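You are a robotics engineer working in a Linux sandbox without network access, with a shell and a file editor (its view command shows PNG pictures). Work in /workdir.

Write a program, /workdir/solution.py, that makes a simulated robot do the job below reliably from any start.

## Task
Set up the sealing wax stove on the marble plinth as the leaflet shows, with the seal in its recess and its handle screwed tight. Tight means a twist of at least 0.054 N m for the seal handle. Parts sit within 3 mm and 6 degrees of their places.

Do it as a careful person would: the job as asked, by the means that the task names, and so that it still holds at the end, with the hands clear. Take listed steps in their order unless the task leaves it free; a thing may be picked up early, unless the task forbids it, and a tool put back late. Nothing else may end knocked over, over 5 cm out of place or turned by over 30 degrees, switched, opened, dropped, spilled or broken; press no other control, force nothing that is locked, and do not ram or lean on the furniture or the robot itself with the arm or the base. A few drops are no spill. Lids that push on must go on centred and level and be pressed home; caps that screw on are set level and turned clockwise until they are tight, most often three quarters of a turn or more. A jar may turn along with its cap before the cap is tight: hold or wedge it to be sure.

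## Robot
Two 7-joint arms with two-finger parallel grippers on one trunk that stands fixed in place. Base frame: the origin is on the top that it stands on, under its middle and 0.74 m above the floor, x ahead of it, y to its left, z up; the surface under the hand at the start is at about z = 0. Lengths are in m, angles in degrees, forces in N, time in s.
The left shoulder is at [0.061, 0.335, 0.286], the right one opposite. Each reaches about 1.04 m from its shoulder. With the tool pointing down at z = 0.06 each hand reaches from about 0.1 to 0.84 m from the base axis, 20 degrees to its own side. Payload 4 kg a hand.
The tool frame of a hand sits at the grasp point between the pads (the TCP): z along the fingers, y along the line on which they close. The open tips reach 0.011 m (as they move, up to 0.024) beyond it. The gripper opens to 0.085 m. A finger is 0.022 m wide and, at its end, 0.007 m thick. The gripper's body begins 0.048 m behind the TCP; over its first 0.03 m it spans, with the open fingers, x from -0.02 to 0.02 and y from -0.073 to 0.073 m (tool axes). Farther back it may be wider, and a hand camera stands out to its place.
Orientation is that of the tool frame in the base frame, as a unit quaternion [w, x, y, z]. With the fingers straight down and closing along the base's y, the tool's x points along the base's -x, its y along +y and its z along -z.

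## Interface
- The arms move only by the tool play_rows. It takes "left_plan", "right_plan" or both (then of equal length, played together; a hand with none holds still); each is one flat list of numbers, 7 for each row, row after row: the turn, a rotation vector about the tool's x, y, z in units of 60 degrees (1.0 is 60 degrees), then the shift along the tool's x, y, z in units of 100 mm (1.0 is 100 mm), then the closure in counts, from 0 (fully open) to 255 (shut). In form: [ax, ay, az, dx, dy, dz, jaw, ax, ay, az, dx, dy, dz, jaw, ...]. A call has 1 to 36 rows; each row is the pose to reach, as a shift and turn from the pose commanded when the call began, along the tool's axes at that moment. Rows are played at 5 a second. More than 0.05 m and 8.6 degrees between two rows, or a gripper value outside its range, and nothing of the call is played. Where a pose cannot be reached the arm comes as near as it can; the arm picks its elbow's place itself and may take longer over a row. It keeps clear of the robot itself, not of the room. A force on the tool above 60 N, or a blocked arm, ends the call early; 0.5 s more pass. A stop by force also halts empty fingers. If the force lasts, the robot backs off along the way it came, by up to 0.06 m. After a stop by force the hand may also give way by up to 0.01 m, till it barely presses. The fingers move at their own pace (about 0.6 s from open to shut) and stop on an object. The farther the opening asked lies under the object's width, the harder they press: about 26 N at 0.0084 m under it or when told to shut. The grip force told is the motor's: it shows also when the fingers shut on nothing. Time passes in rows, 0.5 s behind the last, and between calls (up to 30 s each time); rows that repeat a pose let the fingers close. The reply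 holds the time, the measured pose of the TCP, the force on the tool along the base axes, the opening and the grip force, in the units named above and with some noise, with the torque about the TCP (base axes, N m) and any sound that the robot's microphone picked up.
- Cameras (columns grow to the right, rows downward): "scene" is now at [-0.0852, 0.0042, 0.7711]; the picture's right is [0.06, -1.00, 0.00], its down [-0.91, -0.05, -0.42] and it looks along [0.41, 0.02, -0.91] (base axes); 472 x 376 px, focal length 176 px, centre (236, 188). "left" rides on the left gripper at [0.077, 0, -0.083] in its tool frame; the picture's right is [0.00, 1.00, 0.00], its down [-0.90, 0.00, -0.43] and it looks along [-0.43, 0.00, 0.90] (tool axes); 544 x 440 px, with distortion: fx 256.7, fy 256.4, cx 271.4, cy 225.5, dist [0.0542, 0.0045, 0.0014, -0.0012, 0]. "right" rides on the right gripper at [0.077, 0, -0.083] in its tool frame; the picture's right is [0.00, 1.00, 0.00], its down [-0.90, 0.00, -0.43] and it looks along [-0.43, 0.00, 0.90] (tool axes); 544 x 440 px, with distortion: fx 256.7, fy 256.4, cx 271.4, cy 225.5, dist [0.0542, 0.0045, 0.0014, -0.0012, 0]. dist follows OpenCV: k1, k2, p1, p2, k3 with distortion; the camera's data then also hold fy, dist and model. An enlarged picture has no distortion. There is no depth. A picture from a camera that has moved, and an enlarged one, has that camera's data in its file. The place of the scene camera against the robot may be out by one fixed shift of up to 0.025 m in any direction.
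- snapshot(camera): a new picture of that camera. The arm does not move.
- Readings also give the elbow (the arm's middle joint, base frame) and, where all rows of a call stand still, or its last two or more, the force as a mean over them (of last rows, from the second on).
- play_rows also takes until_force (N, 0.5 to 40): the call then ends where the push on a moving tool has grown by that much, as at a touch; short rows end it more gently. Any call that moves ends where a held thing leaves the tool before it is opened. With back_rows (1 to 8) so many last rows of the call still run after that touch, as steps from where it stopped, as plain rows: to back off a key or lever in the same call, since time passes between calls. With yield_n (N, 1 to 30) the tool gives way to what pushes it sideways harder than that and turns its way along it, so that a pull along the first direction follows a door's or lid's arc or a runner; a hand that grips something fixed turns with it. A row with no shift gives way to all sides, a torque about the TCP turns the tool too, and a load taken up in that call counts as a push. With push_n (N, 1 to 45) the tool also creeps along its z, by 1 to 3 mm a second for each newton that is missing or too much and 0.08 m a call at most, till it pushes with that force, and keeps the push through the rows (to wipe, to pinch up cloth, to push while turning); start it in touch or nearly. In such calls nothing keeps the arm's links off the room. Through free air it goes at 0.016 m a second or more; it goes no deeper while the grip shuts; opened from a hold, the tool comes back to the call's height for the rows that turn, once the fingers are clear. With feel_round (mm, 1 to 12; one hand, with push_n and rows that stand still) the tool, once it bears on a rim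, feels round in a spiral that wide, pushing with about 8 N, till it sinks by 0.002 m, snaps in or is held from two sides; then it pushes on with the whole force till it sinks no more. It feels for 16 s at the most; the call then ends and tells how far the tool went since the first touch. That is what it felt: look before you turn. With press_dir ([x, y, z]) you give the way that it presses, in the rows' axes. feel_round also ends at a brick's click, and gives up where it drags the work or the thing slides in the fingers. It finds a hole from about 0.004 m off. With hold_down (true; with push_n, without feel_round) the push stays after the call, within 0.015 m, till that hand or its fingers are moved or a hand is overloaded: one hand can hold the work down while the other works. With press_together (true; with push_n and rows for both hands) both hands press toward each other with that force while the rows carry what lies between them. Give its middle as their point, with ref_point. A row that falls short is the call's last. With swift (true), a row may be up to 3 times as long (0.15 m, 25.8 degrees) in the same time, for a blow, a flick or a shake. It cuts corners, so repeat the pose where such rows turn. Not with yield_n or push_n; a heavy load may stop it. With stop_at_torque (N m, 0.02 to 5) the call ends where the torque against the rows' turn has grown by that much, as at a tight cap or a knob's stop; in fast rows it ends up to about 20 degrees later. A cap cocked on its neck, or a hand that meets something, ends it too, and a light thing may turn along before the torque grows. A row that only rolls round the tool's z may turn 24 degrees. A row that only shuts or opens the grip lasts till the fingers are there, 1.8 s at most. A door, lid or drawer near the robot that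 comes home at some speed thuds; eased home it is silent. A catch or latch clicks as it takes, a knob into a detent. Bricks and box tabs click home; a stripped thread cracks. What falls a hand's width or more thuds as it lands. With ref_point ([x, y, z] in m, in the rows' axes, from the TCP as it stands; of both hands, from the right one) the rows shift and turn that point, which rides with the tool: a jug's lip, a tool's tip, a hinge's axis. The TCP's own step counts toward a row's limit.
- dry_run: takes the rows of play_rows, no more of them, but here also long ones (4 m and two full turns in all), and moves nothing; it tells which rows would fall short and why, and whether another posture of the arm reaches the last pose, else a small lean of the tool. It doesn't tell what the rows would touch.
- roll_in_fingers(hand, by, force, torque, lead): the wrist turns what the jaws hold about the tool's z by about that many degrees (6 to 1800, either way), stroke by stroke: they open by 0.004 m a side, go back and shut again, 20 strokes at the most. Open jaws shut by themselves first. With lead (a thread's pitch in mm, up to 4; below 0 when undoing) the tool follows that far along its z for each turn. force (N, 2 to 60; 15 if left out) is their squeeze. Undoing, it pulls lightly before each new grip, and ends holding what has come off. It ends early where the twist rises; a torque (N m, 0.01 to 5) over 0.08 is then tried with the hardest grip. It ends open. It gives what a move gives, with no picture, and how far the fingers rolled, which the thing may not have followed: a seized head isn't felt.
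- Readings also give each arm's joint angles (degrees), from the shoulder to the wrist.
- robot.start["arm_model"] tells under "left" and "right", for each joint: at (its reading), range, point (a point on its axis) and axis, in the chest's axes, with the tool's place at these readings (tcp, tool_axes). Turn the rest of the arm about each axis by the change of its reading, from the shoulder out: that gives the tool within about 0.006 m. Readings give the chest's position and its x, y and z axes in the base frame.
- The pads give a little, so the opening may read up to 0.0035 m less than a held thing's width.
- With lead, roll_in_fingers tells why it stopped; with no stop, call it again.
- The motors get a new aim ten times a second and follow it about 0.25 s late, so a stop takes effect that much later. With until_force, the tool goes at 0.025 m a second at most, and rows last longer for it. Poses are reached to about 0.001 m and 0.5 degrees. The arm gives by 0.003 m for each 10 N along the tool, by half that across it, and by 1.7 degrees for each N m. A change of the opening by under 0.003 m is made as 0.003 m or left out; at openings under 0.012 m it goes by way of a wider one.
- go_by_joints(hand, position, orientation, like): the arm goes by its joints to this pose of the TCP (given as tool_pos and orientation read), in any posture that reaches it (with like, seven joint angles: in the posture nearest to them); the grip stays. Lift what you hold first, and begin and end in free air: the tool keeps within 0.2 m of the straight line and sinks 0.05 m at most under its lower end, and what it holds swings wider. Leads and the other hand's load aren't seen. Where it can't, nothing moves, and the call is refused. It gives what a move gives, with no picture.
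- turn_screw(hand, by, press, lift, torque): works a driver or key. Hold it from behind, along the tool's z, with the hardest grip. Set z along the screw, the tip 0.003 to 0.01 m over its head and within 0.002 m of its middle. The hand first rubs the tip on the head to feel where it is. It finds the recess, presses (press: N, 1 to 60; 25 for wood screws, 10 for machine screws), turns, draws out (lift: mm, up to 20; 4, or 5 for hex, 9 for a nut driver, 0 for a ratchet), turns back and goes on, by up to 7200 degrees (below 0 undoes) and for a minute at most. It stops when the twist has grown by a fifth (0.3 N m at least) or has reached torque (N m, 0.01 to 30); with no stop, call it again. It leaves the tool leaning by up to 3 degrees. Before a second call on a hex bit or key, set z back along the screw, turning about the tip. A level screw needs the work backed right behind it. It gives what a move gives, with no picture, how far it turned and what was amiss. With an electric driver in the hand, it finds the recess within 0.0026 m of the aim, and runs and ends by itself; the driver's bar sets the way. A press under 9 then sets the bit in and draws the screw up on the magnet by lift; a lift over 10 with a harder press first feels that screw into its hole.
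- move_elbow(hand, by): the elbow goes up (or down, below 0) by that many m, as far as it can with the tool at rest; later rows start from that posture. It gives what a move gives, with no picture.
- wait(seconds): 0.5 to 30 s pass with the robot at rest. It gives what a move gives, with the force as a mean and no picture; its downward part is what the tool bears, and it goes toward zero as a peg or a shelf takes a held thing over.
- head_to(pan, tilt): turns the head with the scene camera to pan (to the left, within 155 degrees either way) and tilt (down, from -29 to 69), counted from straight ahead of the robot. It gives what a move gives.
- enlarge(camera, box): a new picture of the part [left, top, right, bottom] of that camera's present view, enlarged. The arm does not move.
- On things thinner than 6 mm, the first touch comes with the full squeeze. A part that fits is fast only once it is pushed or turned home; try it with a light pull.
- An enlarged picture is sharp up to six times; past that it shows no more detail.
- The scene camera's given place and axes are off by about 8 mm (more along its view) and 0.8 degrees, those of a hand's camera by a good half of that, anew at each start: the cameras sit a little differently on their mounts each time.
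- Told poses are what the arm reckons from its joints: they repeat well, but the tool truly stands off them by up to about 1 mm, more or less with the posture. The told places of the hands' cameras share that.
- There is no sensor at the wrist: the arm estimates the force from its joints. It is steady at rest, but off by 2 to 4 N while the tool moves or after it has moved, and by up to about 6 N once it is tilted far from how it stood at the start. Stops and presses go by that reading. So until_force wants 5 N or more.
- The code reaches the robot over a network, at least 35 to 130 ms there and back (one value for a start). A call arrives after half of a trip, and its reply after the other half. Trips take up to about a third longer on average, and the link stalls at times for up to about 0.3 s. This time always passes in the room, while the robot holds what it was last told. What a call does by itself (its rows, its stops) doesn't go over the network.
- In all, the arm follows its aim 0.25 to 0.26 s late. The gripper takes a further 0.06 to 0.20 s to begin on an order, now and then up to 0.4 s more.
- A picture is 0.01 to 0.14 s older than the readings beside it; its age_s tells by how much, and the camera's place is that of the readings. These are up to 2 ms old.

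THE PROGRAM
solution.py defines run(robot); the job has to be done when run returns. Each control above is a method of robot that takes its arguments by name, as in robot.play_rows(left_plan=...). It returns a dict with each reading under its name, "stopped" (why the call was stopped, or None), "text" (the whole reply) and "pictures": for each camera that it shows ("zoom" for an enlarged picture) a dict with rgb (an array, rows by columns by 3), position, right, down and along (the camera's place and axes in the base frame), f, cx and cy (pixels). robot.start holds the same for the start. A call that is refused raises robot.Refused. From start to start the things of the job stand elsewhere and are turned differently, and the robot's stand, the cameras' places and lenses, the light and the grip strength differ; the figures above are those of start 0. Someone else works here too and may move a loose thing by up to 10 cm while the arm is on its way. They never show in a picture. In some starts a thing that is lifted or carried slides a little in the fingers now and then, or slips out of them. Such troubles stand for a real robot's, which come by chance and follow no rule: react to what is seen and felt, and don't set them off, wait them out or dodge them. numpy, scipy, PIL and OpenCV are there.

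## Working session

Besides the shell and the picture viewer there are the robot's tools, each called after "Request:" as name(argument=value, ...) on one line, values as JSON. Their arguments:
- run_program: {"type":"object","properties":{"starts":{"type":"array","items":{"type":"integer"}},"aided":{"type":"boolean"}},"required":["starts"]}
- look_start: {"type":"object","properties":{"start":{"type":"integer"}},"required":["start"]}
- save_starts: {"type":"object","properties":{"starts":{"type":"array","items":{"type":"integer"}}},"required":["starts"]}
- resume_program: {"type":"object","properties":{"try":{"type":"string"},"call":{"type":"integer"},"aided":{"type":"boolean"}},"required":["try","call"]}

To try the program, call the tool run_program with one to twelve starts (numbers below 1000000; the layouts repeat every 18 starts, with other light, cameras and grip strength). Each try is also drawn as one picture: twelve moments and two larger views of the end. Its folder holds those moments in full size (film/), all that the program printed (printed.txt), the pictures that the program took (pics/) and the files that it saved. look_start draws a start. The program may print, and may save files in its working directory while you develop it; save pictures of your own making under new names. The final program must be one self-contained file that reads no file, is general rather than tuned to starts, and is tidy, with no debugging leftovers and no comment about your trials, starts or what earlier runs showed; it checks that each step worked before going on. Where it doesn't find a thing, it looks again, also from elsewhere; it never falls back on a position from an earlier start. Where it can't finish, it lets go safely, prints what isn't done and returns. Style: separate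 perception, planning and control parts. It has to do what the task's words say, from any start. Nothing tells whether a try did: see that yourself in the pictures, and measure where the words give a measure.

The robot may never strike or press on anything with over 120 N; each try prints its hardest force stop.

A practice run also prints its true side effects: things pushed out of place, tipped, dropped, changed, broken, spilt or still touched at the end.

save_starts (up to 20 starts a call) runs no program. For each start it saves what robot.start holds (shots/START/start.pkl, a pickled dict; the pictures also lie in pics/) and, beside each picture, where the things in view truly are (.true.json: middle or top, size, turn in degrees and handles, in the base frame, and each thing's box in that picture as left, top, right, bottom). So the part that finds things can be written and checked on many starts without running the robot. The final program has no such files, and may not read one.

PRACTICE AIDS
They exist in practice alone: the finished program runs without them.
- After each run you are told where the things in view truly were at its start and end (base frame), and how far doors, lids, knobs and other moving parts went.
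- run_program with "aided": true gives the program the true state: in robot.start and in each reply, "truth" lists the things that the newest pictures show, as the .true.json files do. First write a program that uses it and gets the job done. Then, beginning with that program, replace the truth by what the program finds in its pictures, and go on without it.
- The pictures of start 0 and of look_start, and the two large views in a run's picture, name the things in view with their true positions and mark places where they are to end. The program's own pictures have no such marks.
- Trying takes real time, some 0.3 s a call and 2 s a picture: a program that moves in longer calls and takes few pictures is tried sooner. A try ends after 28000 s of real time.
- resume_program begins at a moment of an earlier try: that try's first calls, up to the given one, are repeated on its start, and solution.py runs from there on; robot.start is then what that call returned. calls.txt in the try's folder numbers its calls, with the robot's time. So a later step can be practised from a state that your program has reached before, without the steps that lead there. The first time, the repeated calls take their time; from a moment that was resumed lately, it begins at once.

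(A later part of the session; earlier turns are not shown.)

```bash
cd /workdir && ls && ls runs | tail -20 && wc -l src/*.py dev/hooks.py && cat src/10_geometry.py
```

```text
dev
pics
runs
shots
solution.py
src
start0
010_start58
011_start58
012_start0
012_start1
012_start10
012_start11
012_start12
012_start13
012_start14
012_start2
012_start3
012_start5
012_start6
012_start7
013_start0
013_start1
014_start0
014_start11
014_start12
014_start14
  371 src/10_geometry.py
  255 src/20_perception.py
  148 src/25_scene.py
  337 src/30_planning.py
  170 src/40_control.py
  328 src/50_job.py
   79 dev/hooks.py
 1688 total
"""Sets up the sealing wax stove as its leaflet shows.

The file has five parts: shapes, perception, planning, control and the job itself.
Lengths are in metres (shape tables in millimetres), angles in degrees, poses 4 x 4 matrices.
"""
from collections import namedtuple
from contextlib import suppress
from dataclasses import dataclass, field
from functools import cached_property, lru_cache
from itertools import islice, product

import cv2
import numpy as np
from scipy.spatial import ConvexHull
from scipy.spatial.transform import Rotation

MM = 1e-3
X, Y, Z = np.eye(3)


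# ======================================================================================
# Shapes: poses, solids, and the things of the job
# ======================================================================================

def shift(offset):
    pose = np.eye(4)
    pose[:3, 3] = offset
    return pose


def at(x, y, z):
    return shift(np.array([x, y, z]) * MM)


def turn(axis, degrees=1.0):
    """The pose that turns about axis by degrees times the length of axis."""
    pose = np.eye(4)
    pose[:3, :3] = cv2.Rodrigues(np.radians(np.asarray(axis, float) * degrees))[0]
    return pose


def turn_about(point, axis, degrees=1.0):
    return shift(point) @ turn(axis, degrees) @ shift(-np.asarray(point))


def inverse(pose):
    result = np.eye(4)
    result[:3, :3] = pose[:3, :3].T
    result[:3, 3] = -pose[:3, 3] @ pose[:3, :3]
    return result


def carry(pose, points):
    return points @ pose[:3, :3].T + pose[:3, 3]


def length(vectors):
    return np.sqrt(np.square(vectors).sum(-1))


def unit(vectors):
    return vectors / (length(vectors)[..., None] + 1e-12)


def angle_between(a, b):
    return np.degrees(np.arccos(np.clip((unit(a) * unit(b)).sum(-1), -1, 1)))


def rotation_vector(pose):
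    return Rotation.from_matrix(pose[..., :3, :3]).as_rotvec(degrees=True)


def heading(vector):
    return np.degrees(np.arctan2(vector[..., 1], vector[..., 0]))


def wrap(degrees, period=360.0):
    return (degrees + period / 2) % period - period / 2


def aligning(a, b):
    """The axis and angle of the least turn that brings direction a onto direction b."""
    axis = np.cross(a, b)
    if length(axis) < 1e-9:
        axis = np.cross(a, X if abs(a[0]) < 0.9 else Y)
    return unit(axis), angle_between(a, b)


def spread(low, high, spacing):
    """The middles of equal cells, about spacing long, between low and high."""
    count = max(1, round((high - low) / spacing))
    return low + (np.arange(count) + 0.5) * (high - low) / count


def span(low, high, spacing):
    """Equal steps, spacing long at most, from low to high."""
    return np.linspace(low, high, int(np.ceil((high - low) / spacing)) + 1)


class Solid:
    """A simple body within a shape. An edge point has a tangent and the normals of two faces."""

    def __init__(self, colour, frame):
        self.colour, self.frame, self.into = colour, frame, inverse(frame)

    def distance(self, points):
        return self.own_distance(carry(self.into, points))

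    def edges(self, eye):
        points, *directions = self.own_edges(carry(self.into, eye))
        return [carry(self.frame, points)] + [d @ self.frame[:3, :3].T for d in directions]

    def surface(self, spacing):
        points = self.own_surface(spacing)
        return carry(self.frame, points)


def outside(a, b):
    """The distance from a corner's two faces, given the signed distance from each."""
    return np.where((a > 0) & (b > 0), np.hypot(a, b), np.maximum(a, b))


class Round(Solid):
    """A body turned about its z, from (z, radius) pairs."""

    def __init__(self, colour, profile, frame=np.eye(4)):
        super().__init__(colour, frame)
        self.z, self.r = np.array(profile, float).T * MM

    def own_distance(self, p):
        radial = np.hypot(p[..., 0], p[..., 1]) - np.interp(p[..., 2], self.z, self.r)
        return outside(radial, np.maximum(self.z[0] - p[..., 2], p[..., 2] - self.z[-1]))

    def side(self, z, phi):
        """Points of the turned side, with the slope's direction and the normal at them."""
        k = np.clip(np.searchsorted(self.z, z) - 1, 0, len(self.z) - 2)
        slope = (np.diff(self.r) / np.diff(self.z))[k][:, None]
        out = np.stack([np.cos(phi), np.sin(phi), 0 * phi], 1)
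        points = out * np.interp(z, self.z, self.r)[:, None] + np.outer(z, Z)
        return points, unit(out * slope + Z), unit(out - slope * Z)

    def ring(self, k):
        """The edge points round the profile's kth corner, and whether that is one of the two rims."""
        count = int(np.clip(self.r[k] / MM * 3, 10, 48))
        phi = spread(0, 2 * np.pi, 2 * np.pi / count)
        (points, _, below), (_, _, above) = (self.side(np.full(count, self.z[k] + d), phi) for d in (-1e-7, 1e-7))
        rim = np.full(count, k in (0, len(self.z) - 1))
        if rim[0]:
            above = np.tile(Z if k else -Z, (count, 1))
        return points, unit(np.cross(Z, below)), below, above, rim

    @cached_property
    def rings(self):
        return [np.concatenate(column) for column in zip(*map(self.ring, range(len(self.z))))]

    def own_edges(self, eye):
        *rings, rim = self.rings
        facing = [((eye - rings[0]) * normals).sum(1) > 0 for normals in rings[2:]]
        rings = [column[rim | (facing[0] != facing[1])] for column in rings]
        z = spread(self.z[0], self.z[-1], 2 * MM)
        radius = np.interp(z, self.z, self.r)
        slope = (np.interp(z + 1e-6, self.z, self.r) - radius) / 1e-6
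        cosine = (radius + slope * (eye[2] - z)) / (np.hypot(eye[0], eye[1]) + 1e-9)
        z, half = z[abs(cosine) < 0.9], np.arccos(cosine[abs(cosine) < 0.9])
        points, tangents, normals = self.side(np.r_[z, z], np.arctan2(eye[1], eye[0]) + np.r_[half, -half])
        lean = 0.01 * unit(eye - points)
        limbs = (points, tangents, normals + lean, normals - lean)
        return [np.vstack(pair) for pair in zip(rings, limbs)]

    def own_surface(self, spacing):
        rings = [(z, np.interp(z, self.z, self.r)) for z in np.union1d(self.z, span(*self.z[[0, -1]], spacing))]
        rings += [(self.z[end], r) for end in (0, -1) for r in spread(0, self.r[end], spacing)]
        return np.array([(r * np.cos(phi), r * np.sin(phi), z) for z, r in rings
                         for phi in spread(0, 2 * np.pi, min(spacing / r, np.pi / 4))])


class Block(Solid):
    """A box about the origin of its frame, with the edges along its z rounded."""

    def __init__(self, colour, size, frame, rounding=0.0):
        super().__init__(colour, frame)
        self.half, self.rounding = np.array(size, float) * MM / 2, rounding * MM

    def own_distance(self, p):
        x, y = (abs(p[..., k]) - self.half[k] + self.rounding for k in (0, 1))
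        return outside(outside(x, y) - self.rounding, abs(p[..., 2]) - self.half[2])

    @cached_property
    def creases(self):
        rows = []
        for along, a, b in ((X, Y, Z), (Y, X, Z), (Z, X, Y))[:2 if self.rounding else 3]:
            reach = self.half @ along - self.rounding
            for sa, sb, t in product((-1, 1), (-1, 1), spread(-reach, reach, max(2 * MM, reach / 12))):
                rows.append(((sa * a + sb * b) * self.half + t * along, along, sa * a, sb * b))
        return list(np.array(rows).transpose(1, 0, 2))

    def own_edges(self, eye):
        return self.creases

    def own_surface(self, spacing):
        points = np.array(list(product(*(span(-half, half, spacing) for half in self.half))))
        points = points[(abs(points) > self.half - 1e-6).any(1)]
        core = np.clip(points[:, :2], self.rounding - self.half[:2], self.half[:2] - self.rounding)
        beyond = points[:, :2] - core
        points[:, :2] = core + unit(beyond) * np.minimum(length(beyond), self.rounding)[:, None]
        return points


@dataclass(eq=False)
class Shape:
    """Solids less holes.

    order: how often it repeats about its z (0: every turn looks alike).
    mark: the colour that gives it away in a picture, with that patch's middle and radius.
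    rests: the (tilt about y, spin about z) pairs in which it may lie, upright first.
    """
    name: str
    solids: list
    holes: list = field(default_factory=list)
    order: int = 1
    mark: tuple = None
    rests: tuple = ((0, 0),)

    def distance(self, points):
        result = np.min([solid.distance(points) for solid in self.solids], 0)
        for hole in self.holes:
            result = np.maximum(result, -hole.distance(points))
        return result

    @cached_property
    def skin(self):
        """Points all over the surface, closer together on the smaller solids."""
        sizes = [length(np.ptp(solid.surface(1.0), axis=0)) for solid in self.solids]
        return np.vstack([solid.surface(max(4 * MM, size / 12)) for solid, size in zip(self.solids, sizes)])

    @cached_property
    def middle(self):
        return (self.skin.min(0) + self.skin.max(0)) / 2

    @cached_property
    def radius(self):
        return length(self.skin - self.middle).max()

    def edges(self, eye):
        """The edge points that show from eye: points, tangents, outward, colours, on the outline."""
        columns = []
        for solid in self.solids + self.holes:
            points, tangents, first, second = solid.edges(eye)
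            hollow = solid in self.holes
            first = -first if hollow else first
            facing = [np.einsum("ij,ij->i", normal, eye - points) > 0 for normal in (first, second)]
            shown = facing[1] & (second[:, 2] ** 2 > 0.9) if hollow else facing[0] | facing[1]
            outline = facing[0] != facing[1]
            for other in self.solids:
                if not hollow and other is not solid and other.colour == solid.colour:
                    outline[outline] = ~meets(other, points[outline], points[outline] - eye)
            colours = np.full(len(points), solid.colour)
            columns.append([c[shown] for c in (points, tangents, first + second, colours, outline)])
        columns = [np.concatenate(column) for column in zip(*columns)]
        shown = ~meets(self, columns[0], eye - columns[0])
        return [column[shown] for column in columns]


def meets(body, points, directions):
    """Which of the rays from the points run into the body."""
    return body.distance(points[:, None] + unit(directions)[:, None] * RAY_STEPS[:, None]).min(1) < -0.1 * MM


RAY_STEPS = np.r_[0.5, 1, 2, 3.5, np.arange(5, 30, 3), np.arange(32, 115, 6)] * MM
BLUE, WHITE, DARK, BRASS, WOOD, TAN, PURPLE, MIRROR = range(8)

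# The plinth's own frame: x runs from the ring to the recess, z = 0 is its underside.
RING_X, RECESS_X, PLINTH_TOP = -35, 52, 24
CORNERS = [(-21, -21), (-21, 21), (21, 21), (21, -21)]
BOARD_TOP = 11 * MM

BOARD = Shape("board", [Block(BLUE, (280, 800, 11), at(0, 0, 5.5))])
HOLDER = Shape("pillar holder", [Block(TAN, (30, 30, 12), at(0, 0, 6), 3)], [Round(TAN, [(2, 3.4), (12, 3.4)])])
STAND = Shape("plate stand", [Block(TAN, (36, 36, 12), at(0, 0, 6), 3)])
REST = Shape("spoon rest", [Block(TAN, (60, 60, 12), at(0, 0, 6), 3)], [Round(TAN, [(0, 14.4), (12, 14.4)])])
PEG = Shape("peg", [Round(TAN, [(0, 3.5), (13, 3.5)])])
# What is built onto the board, in the board's own frame.
FITTINGS = [(HOLDER, at(x, y, 11)) for x, y in product((-80, -10), (240, 300))]
FITTINGS += [(STAND, at(20, 160, 11)), (REST, at(30, -260, 11)), (PEG, at(-76, -248, 11))]

PLINTH = Shape(
    "plinth",
    [Block(WHITE, (170, 100, 24), at(0, 0, 12), 8),
     Round(BRASS, [(24, 21.8), (29, 21.8)], at(RING_X, 0, 0)),
     Block(PURPLE, (24.9, 24.9, 0.1), at(RECESS_X, 0, 17.95))],
    [Round(BRASS, [(24, 19.6), (29, 19.6)], at(RING_X, 0, 0)),
     Block(WHITE, (24.9, 24.9, 6), at(RECESS_X, 0, 21))]
    + [Round(WHITE, [(14, 3.4), (24, 3.4)], at(RING_X + x, y, 0)) for x, y in CORNERS],
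    mark=(WHITE, (0, 0, 24), 55))
TEA_LIGHT = Shape(
    "tea light",
    [Round(MIRROR, [(0, 19), (15.9, 18.99)]), Round(WHITE, [(15.9, 19), (16, 19)])],
    order=0, mark=(WHITE, (0, 0, 16), 19), rests=((0, 0), (90, 0)))
PILLAR = Shape(
    "pillar",
    [Round(BRASS, [(0, 2), (1.5, 3), (9, 3)]), Round(BRASS, [(9, 6), (57, 6)]),
     Round(BRASS, [(57, 3), (64.5, 3), (66, 2)])],
    order=0, mark=(BRASS, (0, 0, 33), 9), rests=((0, 0), (90, 0)))
PLATE = Shape(
    "plate", [Block(DARK, (58, 58, 8), at(0, 0, 4), 4)],
    [Round(DARK, [(0, 14.4), (8, 14.4)])] + [Round(DARK, [(0, 3.74), (8, 3.74)], at(x, y, 0)) for x, y in CORNERS],
    order=4, mark=(DARK, (0, 0, 8), 30), rests=((0, 0), (15, 0)))
SPOON = Shape(
    "spoon",
    [Round(BRASS, [(-9.1, 7.9), (-5.2, 12.2), (0, 13.6)]), Round(BRASS, [(0, 18), (2.1, 18)]),
     Round(BRASS, [(0, 1.9), (22.8, 1.9)], at(-16, 0, 2.3) @ turn(Y, -74.7)),
     Round(WOOD, [(37.7, 4.5), (50, 6.2), (82.8, 6.2), (88, 4)], at(0, 0, 8.7) @ turn(Y, -90))],
    mark=(PURPLE, (0, 0, 5), 11), rests=((0, 0), (-9, 0), (-17, 0)))
HEAD = Shape(
    "seal head",
    [Block(BRASS, (24, 24, 14), at(0, 0, 7)), Round(BRASS, [(14, 8.3), (17, 8.3)]),
     Round(BRASS, [(17, 4.15), (25.8, 4.15), (27, 3)])],
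    order=4, mark=(BRASS, (0, 0, 9), 13), rests=((0, 0), (20, 45), (35, 0), (65, 0), (90, 0), (125, 0)))
HANDLE = Shape(
    "seal handle",
    [Round(BRASS, [(0, 9.3), (13.9, 9.3)]),
     Round(WOOD, [(13.9, 8.5), (24, 6.2), (32, 8.7), (40, 11.2), (48, 14.1), (56, 14.45), (62, 14.45),
                  (66, 14.1), (70, 11.2), (75, 3.9)])],
    order=0, mark=(WOOD, (0, 0, 52), 15), rests=((0, 0), (76, 0), (84, 0), (96, 0)))


def tip_reach(gap):
    """How far the finger tips stand beyond the tool's point; they swing forward as they close."""
    return (11 + np.sqrt(57 ** 2 - (gap / MM / 2 - 5) ** 2) - np.sqrt(57 ** 2 - 37.5 ** 2)) * MM


def pads(gap):
    half, tip = gap / MM / 2, tip_reach(gap) / MM
    return [Block(DARK, (22, 39, 7.5), at(0, side * (half + 3.75), tip - 19.5) @ turn(X, 90), 4) for side in (-1, 1)]


def fingers(gap):
    half, tip = gap / MM / 2, tip_reach(gap) / MM
    links = [(Block(DARK, (18, 9, 34), at(0, side * (half + 10), tip - 24)),
              Block(DARK, (36, 38, 20), at(0, side * (half + 14), tip - 51))) for side in (-1, 1)]
    return pads(gap) + [link for pair in links for link in pair]


PALM = [Block(DARK, (38, 146, 58), at(0, 0, -77)), Round(DARK, [(-190, 42), (-106, 38)]),
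        Round(DARK, [(-330, 48), (-190, 46)]), Block(DARK, (26, 34, 38), at(-44, 0, -104)),
        Block(DARK, (66, 40, 44), at(68, 0, -104)), Block(DARK, (50, 90, 32), at(56, 0, -158))]


@lru_cache(maxsize=None)
def hand(gap_mm):
    """The hand with its camera and wrist in the tool frame, for an opening in whole millimetres."""
    return Shape("hand", fingers(gap_mm * MM) + PALM)


@dataclass(eq=False)
class Thing:
    """A shape at a pose. views are the pictures in which it has been seen there."""
    shape: Shape
    pose: np.ndarray
    views: list = field(default_factory=list)

    @property
    def middle(self):
        return carry(self.pose, self.shape.middle)

    @property
    def bottom(self):
        return carry(self.pose, self.shape.skin)[:, 2].min()

    def distance(self, points):
        return self.shape.distance(carry(inverse(self.pose), points))
```

```bash
cd /workdir && cat src/20_perception.py
```

```text
# ======================================================================================
# Perception: fitting the shapes to the edges in the hand cameras' pictures
# ======================================================================================

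# Tones are (brightness, red over blue, green over both) as logarithms, counted from the board's blue.
TONES = {
    BLUE: ((-2.0, -0.5, -0.12), (0.9, 0.28, 0.12)),
    WHITE: ((0.2, 0.33, -0.10), (3.0, 0.92, 0.10)),
    DARK: ((-3.0, 0.25, -0.12), (0.3, 0.85, 0.10)),
    BRASS: ((-2.0, 0.10, 0.11), (3.0, 4.00, 2.00)),
    WOOD: ((-2.0, 0.85, -0.16), (0.7, 1.90, 0.04)),
    TAN: ((0.0, 0.90, 0.02), (3.0, 1.70, 0.17)),
    PURPLE: ((-2.0, -0.2, -2.00), (1.0, 0.90, -0.20)),
    MIRROR: ((-9.0, -9.0, -9.00), (9.0, 9.00, 9.00)),
}
TONE_SOFTNESS = np.array([0.4, 0.16, 0.06], np.float32)
CAMERA_MOUNT = at(77, 0, -83) @ turn(Y, -25.4) @ turn(Z, 90)
PICTURE_SIZE, PICTURE_MIDDLE = np.array([544, 440]), np.array([271.4, 225.5])
PICTURE_FOCAL, PICTURE_BULGE = 256.5, 0.0542

Edges = namedtuple("Edges", "points pixels normals colours outline weights")


def tones(rgb):
    red, green, blue = cv2.split(np.log(rgb + np.float32(4)))
    return cv2.merge([green, red - blue, green - (red + blue) / 2])


def board_blue(rgb):
    """The tone of the board in a picture of which it fills a good part."""
    all_tones = tones(cv2.blur(rgb.astype(np.float32), (3, 3))).reshape(-1, 3)
    return np.median(all_tones[all_tones[:, 1] < np.percentile(all_tones[:, 1], 8) + 0.15], 0)


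def sample(image, pixels):
    flat = pixels.astype(np.float32).reshape(len(pixels), -1, 2)
    values = cv2.remap(image, flat, None, cv2.INTER_LINEAR, borderMode=cv2.BORDER_REPLICATE)
    return values.reshape(pixels.shape[:-1] + image.shape[2:])


def contrast(a, b):
    """How plainly two colours differ, from 0 to 1."""
    difference = length(a - b) / (length(a + b) / 2 + 30)
    return difference ** 2 / (difference ** 2 + 0.1 ** 2)


@dataclass
class Camera:
    """What is learnt about a hand's camera: its pose on the tool and the board's tone in it."""
    mount: np.ndarray
    blue: np.ndarray = None

    def box(self, tool, point, radius):
        """The part of the picture that shows a ball about point, or None if that is out of view."""
        x, y, depth = carry(inverse(tool @ self.mount), point)
        if depth < 0.03:
            return None
        slant = np.array([x, y]) / depth
        middle = PICTURE_MIDDLE + PICTURE_FOCAL * slant * (1 + PICTURE_BULGE * slant @ slant)
        size = PICTURE_FOCAL * radius / depth
        if (middle < size / 2).any() or (middle > PICTURE_SIZE - size / 2).any():
            return None
        half = np.clip(size * (1 + slant @ slant / 2), 37, 180) * np.array([1.23, 1])
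        middle = np.clip(middle, half + 1, PICTURE_SIZE - half - 1)
        return [*(middle - half), *(middle + half)]


class View:
    """An enlarged picture, with the pose of the camera that took it."""

    def __init__(self, picture, camera, tool, gap=None):
        self.pose = tool @ camera.mount
        self.eye, self.into = self.pose[:3, 3], inverse(self.pose)
        self.focal, self.centre = float(picture["f"]), np.array([picture["cx"], picture["cy"]], float)
        self.rgb = cv2.GaussianBlur(picture["rgb"].astype(np.float32), (0, 0), 0.8)
        self.size, self.blue, self.maps = np.array(self.rgb.shape[1::-1]), camera.blue, {}
        self.open = np.ones(self.rgb.shape[:2], np.uint8)
        for solid in fingers(gap) + PALM[:1] if gap is not None else []:
            corners = self.project(carry(tool, solid.surface(1.0)))
            cv2.fillConvexPoly(self.open, cv2.convexHull(corners.astype(np.int32)), 0)
        self.open = cv2.erode(self.open, np.ones((7, 7), np.uint8))

    def project(self, points):
        local = carry(self.into, points)
        return self.focal * local[..., :2] / np.maximum(local[..., 2:], 0.01) + self.centre

    def onto_level(self, pixels, height):
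        """Where the rays of the pixels meet a level."""
        slant = (np.asarray(pixels) - self.centre) / self.focal
        rays = slant @ self.pose[:3, :2].T + self.pose[:3, 2]
        return self.eye + rays * (height - self.eye[2]) / np.minimum(rays[..., 2:], -0.05)

    def scale(self, point):
        """Pixels a metre at this point."""
        return self.focal / max(carry(self.into, point)[2], 0.01)

    def shows(self, pixels):
        column, row = np.clip(pixels, 0, self.size - 1).astype(int).T
        return ((pixels > 2) & (pixels < self.size - 3)).all(1) & (self.open[row, column] > 0)

    def likeness(self, colour):
        """How much each pixel looks like the colour, from 0 to 1."""
        if colour not in self.maps:
            low, high = np.array(TONES[colour], np.float32)
            tone = tones(self.rgb) - self.blue
            inside = np.minimum(tone - low, high - tone) / TONE_SOFTNESS
            self.maps[colour] = np.clip(inside.min(2) + 0.5, 0, 1).astype(np.float32)
        return self.maps[colour]

    def own_colour(self, colours, pixels):
        result = np.zeros(pixels.shape[:-1], np.float32)
        for colour in set(colours):
            result[colours == colour] = sample(self.likeness(colour), pixels[colours == colour])
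        return result

    def edges(self, shape, pose, others=()):
        """The shape's edge points that should show in this picture."""
        points, tangents, outward, colours, outline = shape.edges(carry(inverse(pose), self.eye))
        points, tangents, outward = carry(pose, points), tangents @ pose[:3, :3].T, outward @ pose[:3, :3].T
        pixels = self.project(points)
        along, out = (self.project(points + MM * d) - pixels for d in (tangents, outward))
        normals = unit(along[:, ::-1] * [1, -1])
        normals *= np.where((normals * out).sum(1) < 0, -1, 1)[:, None]
        middle, shown = carry(pose, shape.middle), self.shows(pixels)
        for other in others:
            if length(other.middle - middle) < other.shape.radius + shape.radius + 0.06:
                shown[shown] = ~meets(other, points[shown], self.eye - points[shown])
        foreshortening = np.minimum(length(along) / (self.scale(middle) * MM), 1)
        weights = foreshortening * np.where(outline, 1, 0.4) * np.where(colours == MIRROR, 0.3, 1)
        return Edges(*(c[shown] for c in (points, pixels, normals, colours, outline, weights)))

    def evidence(self, edges, pixels, side):
        """How well each edge point is borne out at the pixels, looking side pixels to either side."""
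        step = side * edges.normals[:, None]
        inner, outer = pixels - step, pixels + step
        own, other = self.own_colour(edges.colours, inner), self.own_colour(edges.colours, outer)
        colour = own * (1 - 0.5 * other * edges.outline[:, None])
        return contrast(sample(self.rgb, inner), sample(self.rgb, outer)) * (0.1 + 0.9 * colour)

    def slide(self, shape, pose, reach, others=()):
        """The best score of the shape when moved across the picture by up to reach, and that move."""
        edges, scale = self.edges(shape, pose, others), self.scale(carry(pose, shape.middle))
        if len(edges.points) < 12:
            return 0.0, np.zeros(3)
        edges = Edges(*(column[::1 + len(edges.points) // 130] for column in edges))
        side = max(1.5, min(0.06 * shape.radius, reach / 2) * scale)
        steps = side * np.arange(-(count := int(reach * scale / side + 0.5)), count + 1)
        moves = np.stack(np.meshgrid(steps, steps), -1).reshape(-1, 2)
        scores = edges.weights @ self.evidence(edges, edges.pixels[:, None] + moves, side)
        scores *= (1 - 0.05 * (length(moves) / (reach * scale)) ** 2) / (edges.weights.sum() + 3)
        return scores.max(), self.pose[:3, :2] @ moves[scores.argmax()] / scale

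    def nearest_edges(self, edges, reach):
        """For each edge point: how many pixels outward the picture's edge lies, and how plain it is."""
        count, side = int(reach / 0.6) + 2, 1.2
        offsets = 0.6 * np.arange(-count, count + 1)
        pixels = edges.pixels[:, None] + offsets[:, None] * edges.normals[:, None]
        across, along = side * edges.normals[:, None], 1.5 * edges.normals[:, None, ::-1] * [1, -1]
        inner, outer = (sum(sample(self.rgb, pixels + sign * across + k * along) for k in (-1, 0, 1)) / 3
                        for sign in (-1, 1))
        slope = length(inner - outer)
        peak = (slope[:, 1:-1] >= slope[:, :-2]) & (slope[:, 1:-1] > slope[:, 2:])
        plain = np.sqrt(contrast(inner, outer) * self.evidence(edges, pixels, 3.0))[:, 1:-1] * peak
        best = (plain * np.exp(-(offsets[1:-1] / reach) ** 2)).argmax(1)
        rows = np.arange(len(best))
        before, top, after = (slope[rows, best + k] for k in range(3))
        fine = np.clip((before - after) / (2 * (before - 2 * top + after) - 1e-6), -0.5, 0.5)
        return offsets[best + 1] + 0.6 * fine, plain[rows, best]

    def support(self, shape, pose, others=()):
        """The share of the shape's edges that the picture shows where they should be."""
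        edges = self.edges(shape, pose, others)
        if len(edges.points) < 12:
            return None
        near = max(1.0, 0.45 * MM * self.scale(carry(pose, shape.middle)))
        offsets, plain = self.nearest_edges(edges, 2 * near)
        return edges.weights @ (plain * np.exp(-(offsets / near) ** 2 / 2)) / (edges.weights.sum() + 3)

    @cached_property
    def ridges(self):
        """The pixels on the picture's edges, and how plain each is."""
        grey = np.log(cv2.GaussianBlur(self.rgb, (0, 0), 0.8).mean(2) + 25)
        slopes = [cv2.Sobel(grey, cv2.CV_32F, *order, scale=1 / 8) for order in ((1, 0), (0, 1))]
        steepness = np.hypot(*slopes)
        faintest = 1e4 * max(0.008, 2.5 * np.median(steepness))
        lines = cv2.Canny(*(np.int16(1e4 * slope) for slope in slopes), faintest, 1.7 * faintest, L2gradient=True)
        rows, columns = np.nonzero(lines * self.open)
        return np.c_[columns, rows], np.tanh(steepness[rows, columns] / 0.025)

    def explained(self, shape, pose, others=()):
        """The share of the picture's edges of the shape's colour near it that the shape accounts for."""
        edges, middle = self.edges(shape, pose, others), carry(pose, shape.middle)
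        pixels, plain = self.ridges
        coloured = cv2.dilate(self.likeness(shape.solids[0].colour), np.ones((5, 5)))[pixels[:, 1], pixels[:, 0]]
        near = (length(pixels - self.project(middle)) < 1.5 * shape.radius * self.scale(middle)) & (coloured > 0.5)
        offsets = (pixels[near, None] - edges.pixels) / (MM * self.scale(middle))
        across = (offsets * edges.normals).sum(2)
        match = np.exp(-(across / 0.8) ** 2 - (length(offsets) / 2.5) ** 4).max(1, initial=0)
        return plain[near] @ match / (plain[near].sum() + 1)


Fit = namedtuple("Fit", "pose support")


def fit(shape, guess, views, slack, reach=0.0, others=(), axes=np.eye(3)):
    """The pose near guess at which the shape's edges lie on those in the views.

    slack says how far the pose is likely to lie from guess: along the three axes (mm) and about
    them (degrees). All views but the last may be off by a shift of their own, as the arm is.
    """
    pose, start = guess, carry(guess, shape.middle)
    shifts = np.array([view.slide(shape, guess, reach, others)[1] if reach else np.zeros(3) for view in views])
    pose, shifts = shift(shifts[-1]) @ pose, shifts - shifts[-1]
    stiffness = np.kron(np.eye(2), axes.T) / (np.asarray(slack) * np.repeat([MM, np.pi / 180], 3))[:, None]
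    count = 3 + 3 * len(views)
    for width in np.array([2.2, 1.6, 1.1, 0.8, 0.6, 0.5]) * MM * (1 + shape.radius / 0.05):
        middle, sights = carry(pose, shape.middle), []
        for k, view in enumerate(views):
            edges = view.edges(shape, shift(shifts[k]) @ pose, others)
            if len(edges.points) >= 12:
                pixels = max(2.0, width * view.scale(middle))
                offsets, plain = view.nearest_edges(edges, pixels)
                gradient = np.stack([((view.project(edges.points + 1e-5 * axis) - edges.pixels) * edges.normals).sum(1)
                                     for axis in (X, Y, Z)], 1) / 1e-5
                rows = np.zeros((len(offsets), count + 3))
                rows[:, :6] = np.hstack([gradient, np.cross(edges.points - middle - shifts[k], gradient)])
                rows[:, 6 + 3 * k:9 + 3 * k] = gradient
                weights = edges.weights * plain * 60 / (edges.weights.sum() + 30)
                sights.append((rows[:, :count], offsets, weights, pixels / 3))
        prior = np.eye(count) / (1.5 * MM)
        prior[:6, :6] = stiffness
        strayed = np.r_[middle - start, np.radians(rotation_vector(pose @ inverse(guess))), shifts[:-1].ravel()]
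        step = np.zeros(count)
        for softness in (2, 1.4, 1, 1):
            normal, pull = prior.T @ prior, -prior.T @ prior @ strayed
            for rows, offsets, weights, noise in sights:
                weighted = rows.T * weights / (1 + ((offsets - rows @ step) / (softness * noise)) ** 2) ** 2
                normal, pull = normal + weighted @ rows, pull + weighted @ offsets
            step = np.linalg.solve(normal, pull)
        pose = shift(step[:3]) @ turn_about(middle, np.degrees(step[3:6])) @ pose
        shifts[:-1] += step[6:].reshape(-1, 3)
    supports = [view.support(shape, shift(offset) @ pose, others) for view, offset in zip(views, shifts)]
    return Fit(pose, [support or 0.0 for support in supports])


def calibrate(picture, camera, gap):
    """The camera's true pose on the tool, from where the open finger pads show in its picture."""
    view = View(picture, camera, np.eye(4))
    shape = Shape("pads", pads(gap))
    guesses = [shift(depth * MM * view.pose[:3, 2]) for depth in range(-12, 13, 3)]
    guess = max(guesses, key=lambda pose: view.slide(shape, pose, 10 * MM)[0])
    found = fit(shape, guess, [view], (10, 10, 10, 0.5, 0.5, 0.5), 10 * MM)
    return inverse(found.pose) @ camera.mount, found.support[0]
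```

```bash
cd /workdir && cat src/25_scene.py
```

```text
# The heights at which parts rest on these; a pillar's pin hangs down into its holder.
FLAT_TOPS = {PLINTH: 35 * MM, STAND: 23 * MM, REST: 23 * MM, HOLDER: 14 * MM}


class Scene:
    """What is known to be on the table, and how to find a thing among the rest."""

    def __init__(self):
        self.board, self.things = None, []
        self.leaflet_ends = [-310, 310]  # mm to either side of the board's middle

    def find_board(self, views):
        """Places the board and its fittings; tells whether the views bear them out."""
        points = []
        for view in views:
            blue = ((view.likeness(BLUE) > 0.5) * view.open).astype(np.uint8)
            rows, columns = np.nonzero(cv2.morphologyEx(blue, cv2.MORPH_OPEN, np.ones((15, 15))))
            points.append(view.onto_level(np.c_[columns, rows], BOARD_TOP))
        middle, size, angle = cv2.minAreaRect(np.vstack(points)[:, :2].astype(np.float32))
        guess = shift([*middle, 0]) @ turn(Z, wrap(angle + 90 * (size[0] > size[1]), 180))
        pose = fit(BOARD, guess, views, (30, 30, 0.5, 0.1, 0.1, 3)).pose

        def score(board):
            return np.mean([max(view.slide(shape, board @ place, 8 * MM)[0] for view in views)
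                            for shape, place in FITTINGS])

        self.board = Thing(BOARD, max((pose, pose @ turn(Z, 180)), key=score))
        self.things = [Thing(shape, self.board.pose @ place) for shape, place in FITTINGS]
        return score(self.board.pose)

    def leaflet_room(self):
        """The room behind the board that is left to the leaning leaflet."""
        low, high = self.leaflet_ends
        sheet = Block(WHITE, (40, high - low, 300), at(158, (low + high) / 2, 0) @ turn(Y, 27) @ at(20, 0, 150))
        return Thing(Shape("leaflet", [sheet]), shift(self.board.pose[:3, 3]))

    def record(self, thing, pose, views):
        """Notes where a thing is seen to lie. The leaflet can't be there too."""
        thing.pose, thing.views = pose, views
        self.things = self.others(thing) + [thing]
        x, y, _ = (carry(pose, thing.shape.skin) - self.board.pose[:3, 3]).T / MM
        low, high = self.leaflet_ends
        self.leaflet_ends = [max([low, *y[(x > 145) & (y < -150)] + 35]), min([high, *y[(x > 145) & (y > 150)] - 35])]

    def others(self, *left_out):
        return [thing for thing in self.things if thing not in left_out]

    def on_board(self, points, margin=0.0):
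        local = carry(inverse(self.board.pose), points)
        return (abs(local[..., :2]) < BOARD.solids[0].half[:2] - margin).all(-1)

    def in_work_area(self, points):
        x, y, _ = np.moveaxis(points - self.board.pose[:3, 3], -1, 0)
        return (x > -0.32) & (x < 0.20) & (abs(y) < 0.50)

    def floors(self, points):
        """The height of the table, or of the board or a flat top on it, under each point."""
        heights = BOARD_TOP * self.on_board(points)
        for thing in self.things:
            if thing.shape in FLAT_TOPS:
                local = carry(inverse(thing.pose), points * [1, 1, 0] + 20 * MM * Z)
                heights = np.where(thing.shape.solids[0].distance(local) < 0, FLAT_TOPS[thing.shape], heights)
        return heights

    def patches(self, shape, view, others, count):
        """The pixels that look most like the shape's mark, and belong to none of the others."""
        colour, _, radius = shape.mark
        grid = np.stack(np.meshgrid(*map(np.arange, view.size)), -1)
        places = view.onto_level(grid, BOARD_TOP)
        free = view.open * (self.on_board(places, 3 * MM) if colour in (WHITE, DARK) else self.in_work_area(places))
        for other in others:
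            for solid in other.shape.solids:
                if solid.colour == colour or (solid.colour, colour) == (TAN, BRASS):
                    corners = view.project(carry(other.pose, solid.surface(0.01)))
                    cv2.fillConvexPoly(free, cv2.convexHull(corners.astype(np.int32)), 0)
        size = radius * MM * view.scale(places[tuple(view.size[::-1] // 2)])
        likeness = cv2.morphologyEx(view.likeness(colour), cv2.MORPH_CLOSE, np.ones((int(0.8 * size) | 1,) * 2)) * free
        response = cv2.GaussianBlur(likeness, (0, 0), 0.6 * size) - cv2.GaussianBlur(likeness, (0, 0), 1.3 * size)
        peaks = (response >= cv2.dilate(response, np.ones((int(size) | 1,) * 2))) & (response > 0.06)
        return grid[peaks][np.argsort(-response[peaks])[:count]]

    def guesses(self, shape, view, pixel, step):
        """The poses in which the shape may lie with its mark at this pixel."""
        mark = np.array(shape.mark[1]) * MM
        floor = self.floors(view.onto_level(pixel, 2 * BOARD_TOP)) if shape is not PLINTH else BOARD_TOP
        for tilt, spin in shape.rests:
            rest = turn(Y, tilt) @ turn(Z, spin)
            height = floor + carry(rest, mark)[2] - carry(rest, shape.skin)[:, 2].min()
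            period = 360 if tilt else 360 / shape.order if shape.order else step
            for yaw in spread(0, period, step):
                yield shift(view.onto_level(pixel, height)) @ turn(Z, yaw) @ rest @ shift(-mark)

    def spot(self, shape, views, others, count=4):
        """Rough poses at which the shape may be, the likeliest first."""
        found = []
        for view in views:
            for pixel in self.patches(shape, view, others, count):
                guesses = list(self.guesses(shape, view, pixel, 24))
                slides = [view.slide(shape, guess, 0.35 * shape.radius) for guess in guesses]
                best = np.argmax([score for score, _ in slides])
                found.append((slides[best][0], shift(slides[best][1]) @ guesses[best]))
        distinct = []
        for score, pose in sorted(found, key=lambda entry: -entry[0]):
            middle = carry(pose, shape.middle)
            if all(length(middle - carry(other, shape.middle)) > shape.radius for _, other in distinct):
                distinct.append((score, pose))
        return distinct

    def recognise(self, shape, rough, views, others):
        """How the shape lies near a rough pose, whichever way round, by enlarged views of that place."""
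        pixel = views[-1].project(carry(rough, np.array(shape.mark[1]) * MM))
        guesses = list(self.guesses(shape, views[-1], pixel, 6 if shape is PLINTH else 12))
        reach = 6 * MM + 0.2 * shape.radius
        scores = [sum(view.slide(shape, guess, reach)[0] for view in views) for guess in guesses]
        ranked = [guesses[k] for k in np.argsort(scores)[::-1]]
        tilts = [round(guess[2, 2], 2) for guess in ranked]
        best = [guess for k, guess in enumerate(ranked) if tilts[:k].count(tilts[k]) < 2]

        def merit(found):
            return np.mean([support * view.explained(shape, found.pose, others)
                            for view, support in zip(views, found.support)])

        return max((self.settle(shape, guess, views, others) for guess in [rough] + best), key=merit)

    def settle(self, shape, guess, views, others):
        """Fits a thing at rest: freely at first, then on its floor, and level where it nearly is."""
        reach = 6 * MM + 0.2 * shape.radius
        if shape is PLINTH:
            guess = shift([*guess[:2, 3], BOARD_TOP]) @ turn(Z, heading(guess[:3, 0]))
            return fit(shape, guess, views, (20, 20, 0.5, 0.2, 0.2, 15), reach, others)
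        thing = Thing(shape, fit(shape, guess, views, (20, 20, 2, 8, 8, 15), reach, others).pose)
        axis, lean = aligning(thing.pose[:3, 2], Z)
        level = lean < 6 and shape is not SPOON
        if level:
            thing.pose = turn_about(thing.middle, axis, lean) @ thing.pose
        drop = min(np.unique(self.floors(carry(thing.pose, shape.skin))) - thing.bottom, key=abs)
        if abs(drop) < 12 * MM:
            ray = thing.middle - views[-1].eye
            thing.pose = shift(ray * drop / min(ray[2], -0.5 * length(ray))) @ thing.pose
        return fit(shape, thing.pose, views, (20, 20, 0.4, *[0.2 if level else 3] * 2, 10), 3 * MM, others)

    def is_real(self, shape, found, others, expected):
        """Whether the newest view bears a fit out, and it takes up no other thing's room."""
        skin = carry(found.pose, shape.skin)
        inside = max(np.mean(other.distance(skin) < -2 * MM) for other in others)
        return found.support[-1] > (0.28 if expected else 0.4 if shape is HEAD else 0.48) and inside < 0.15
```

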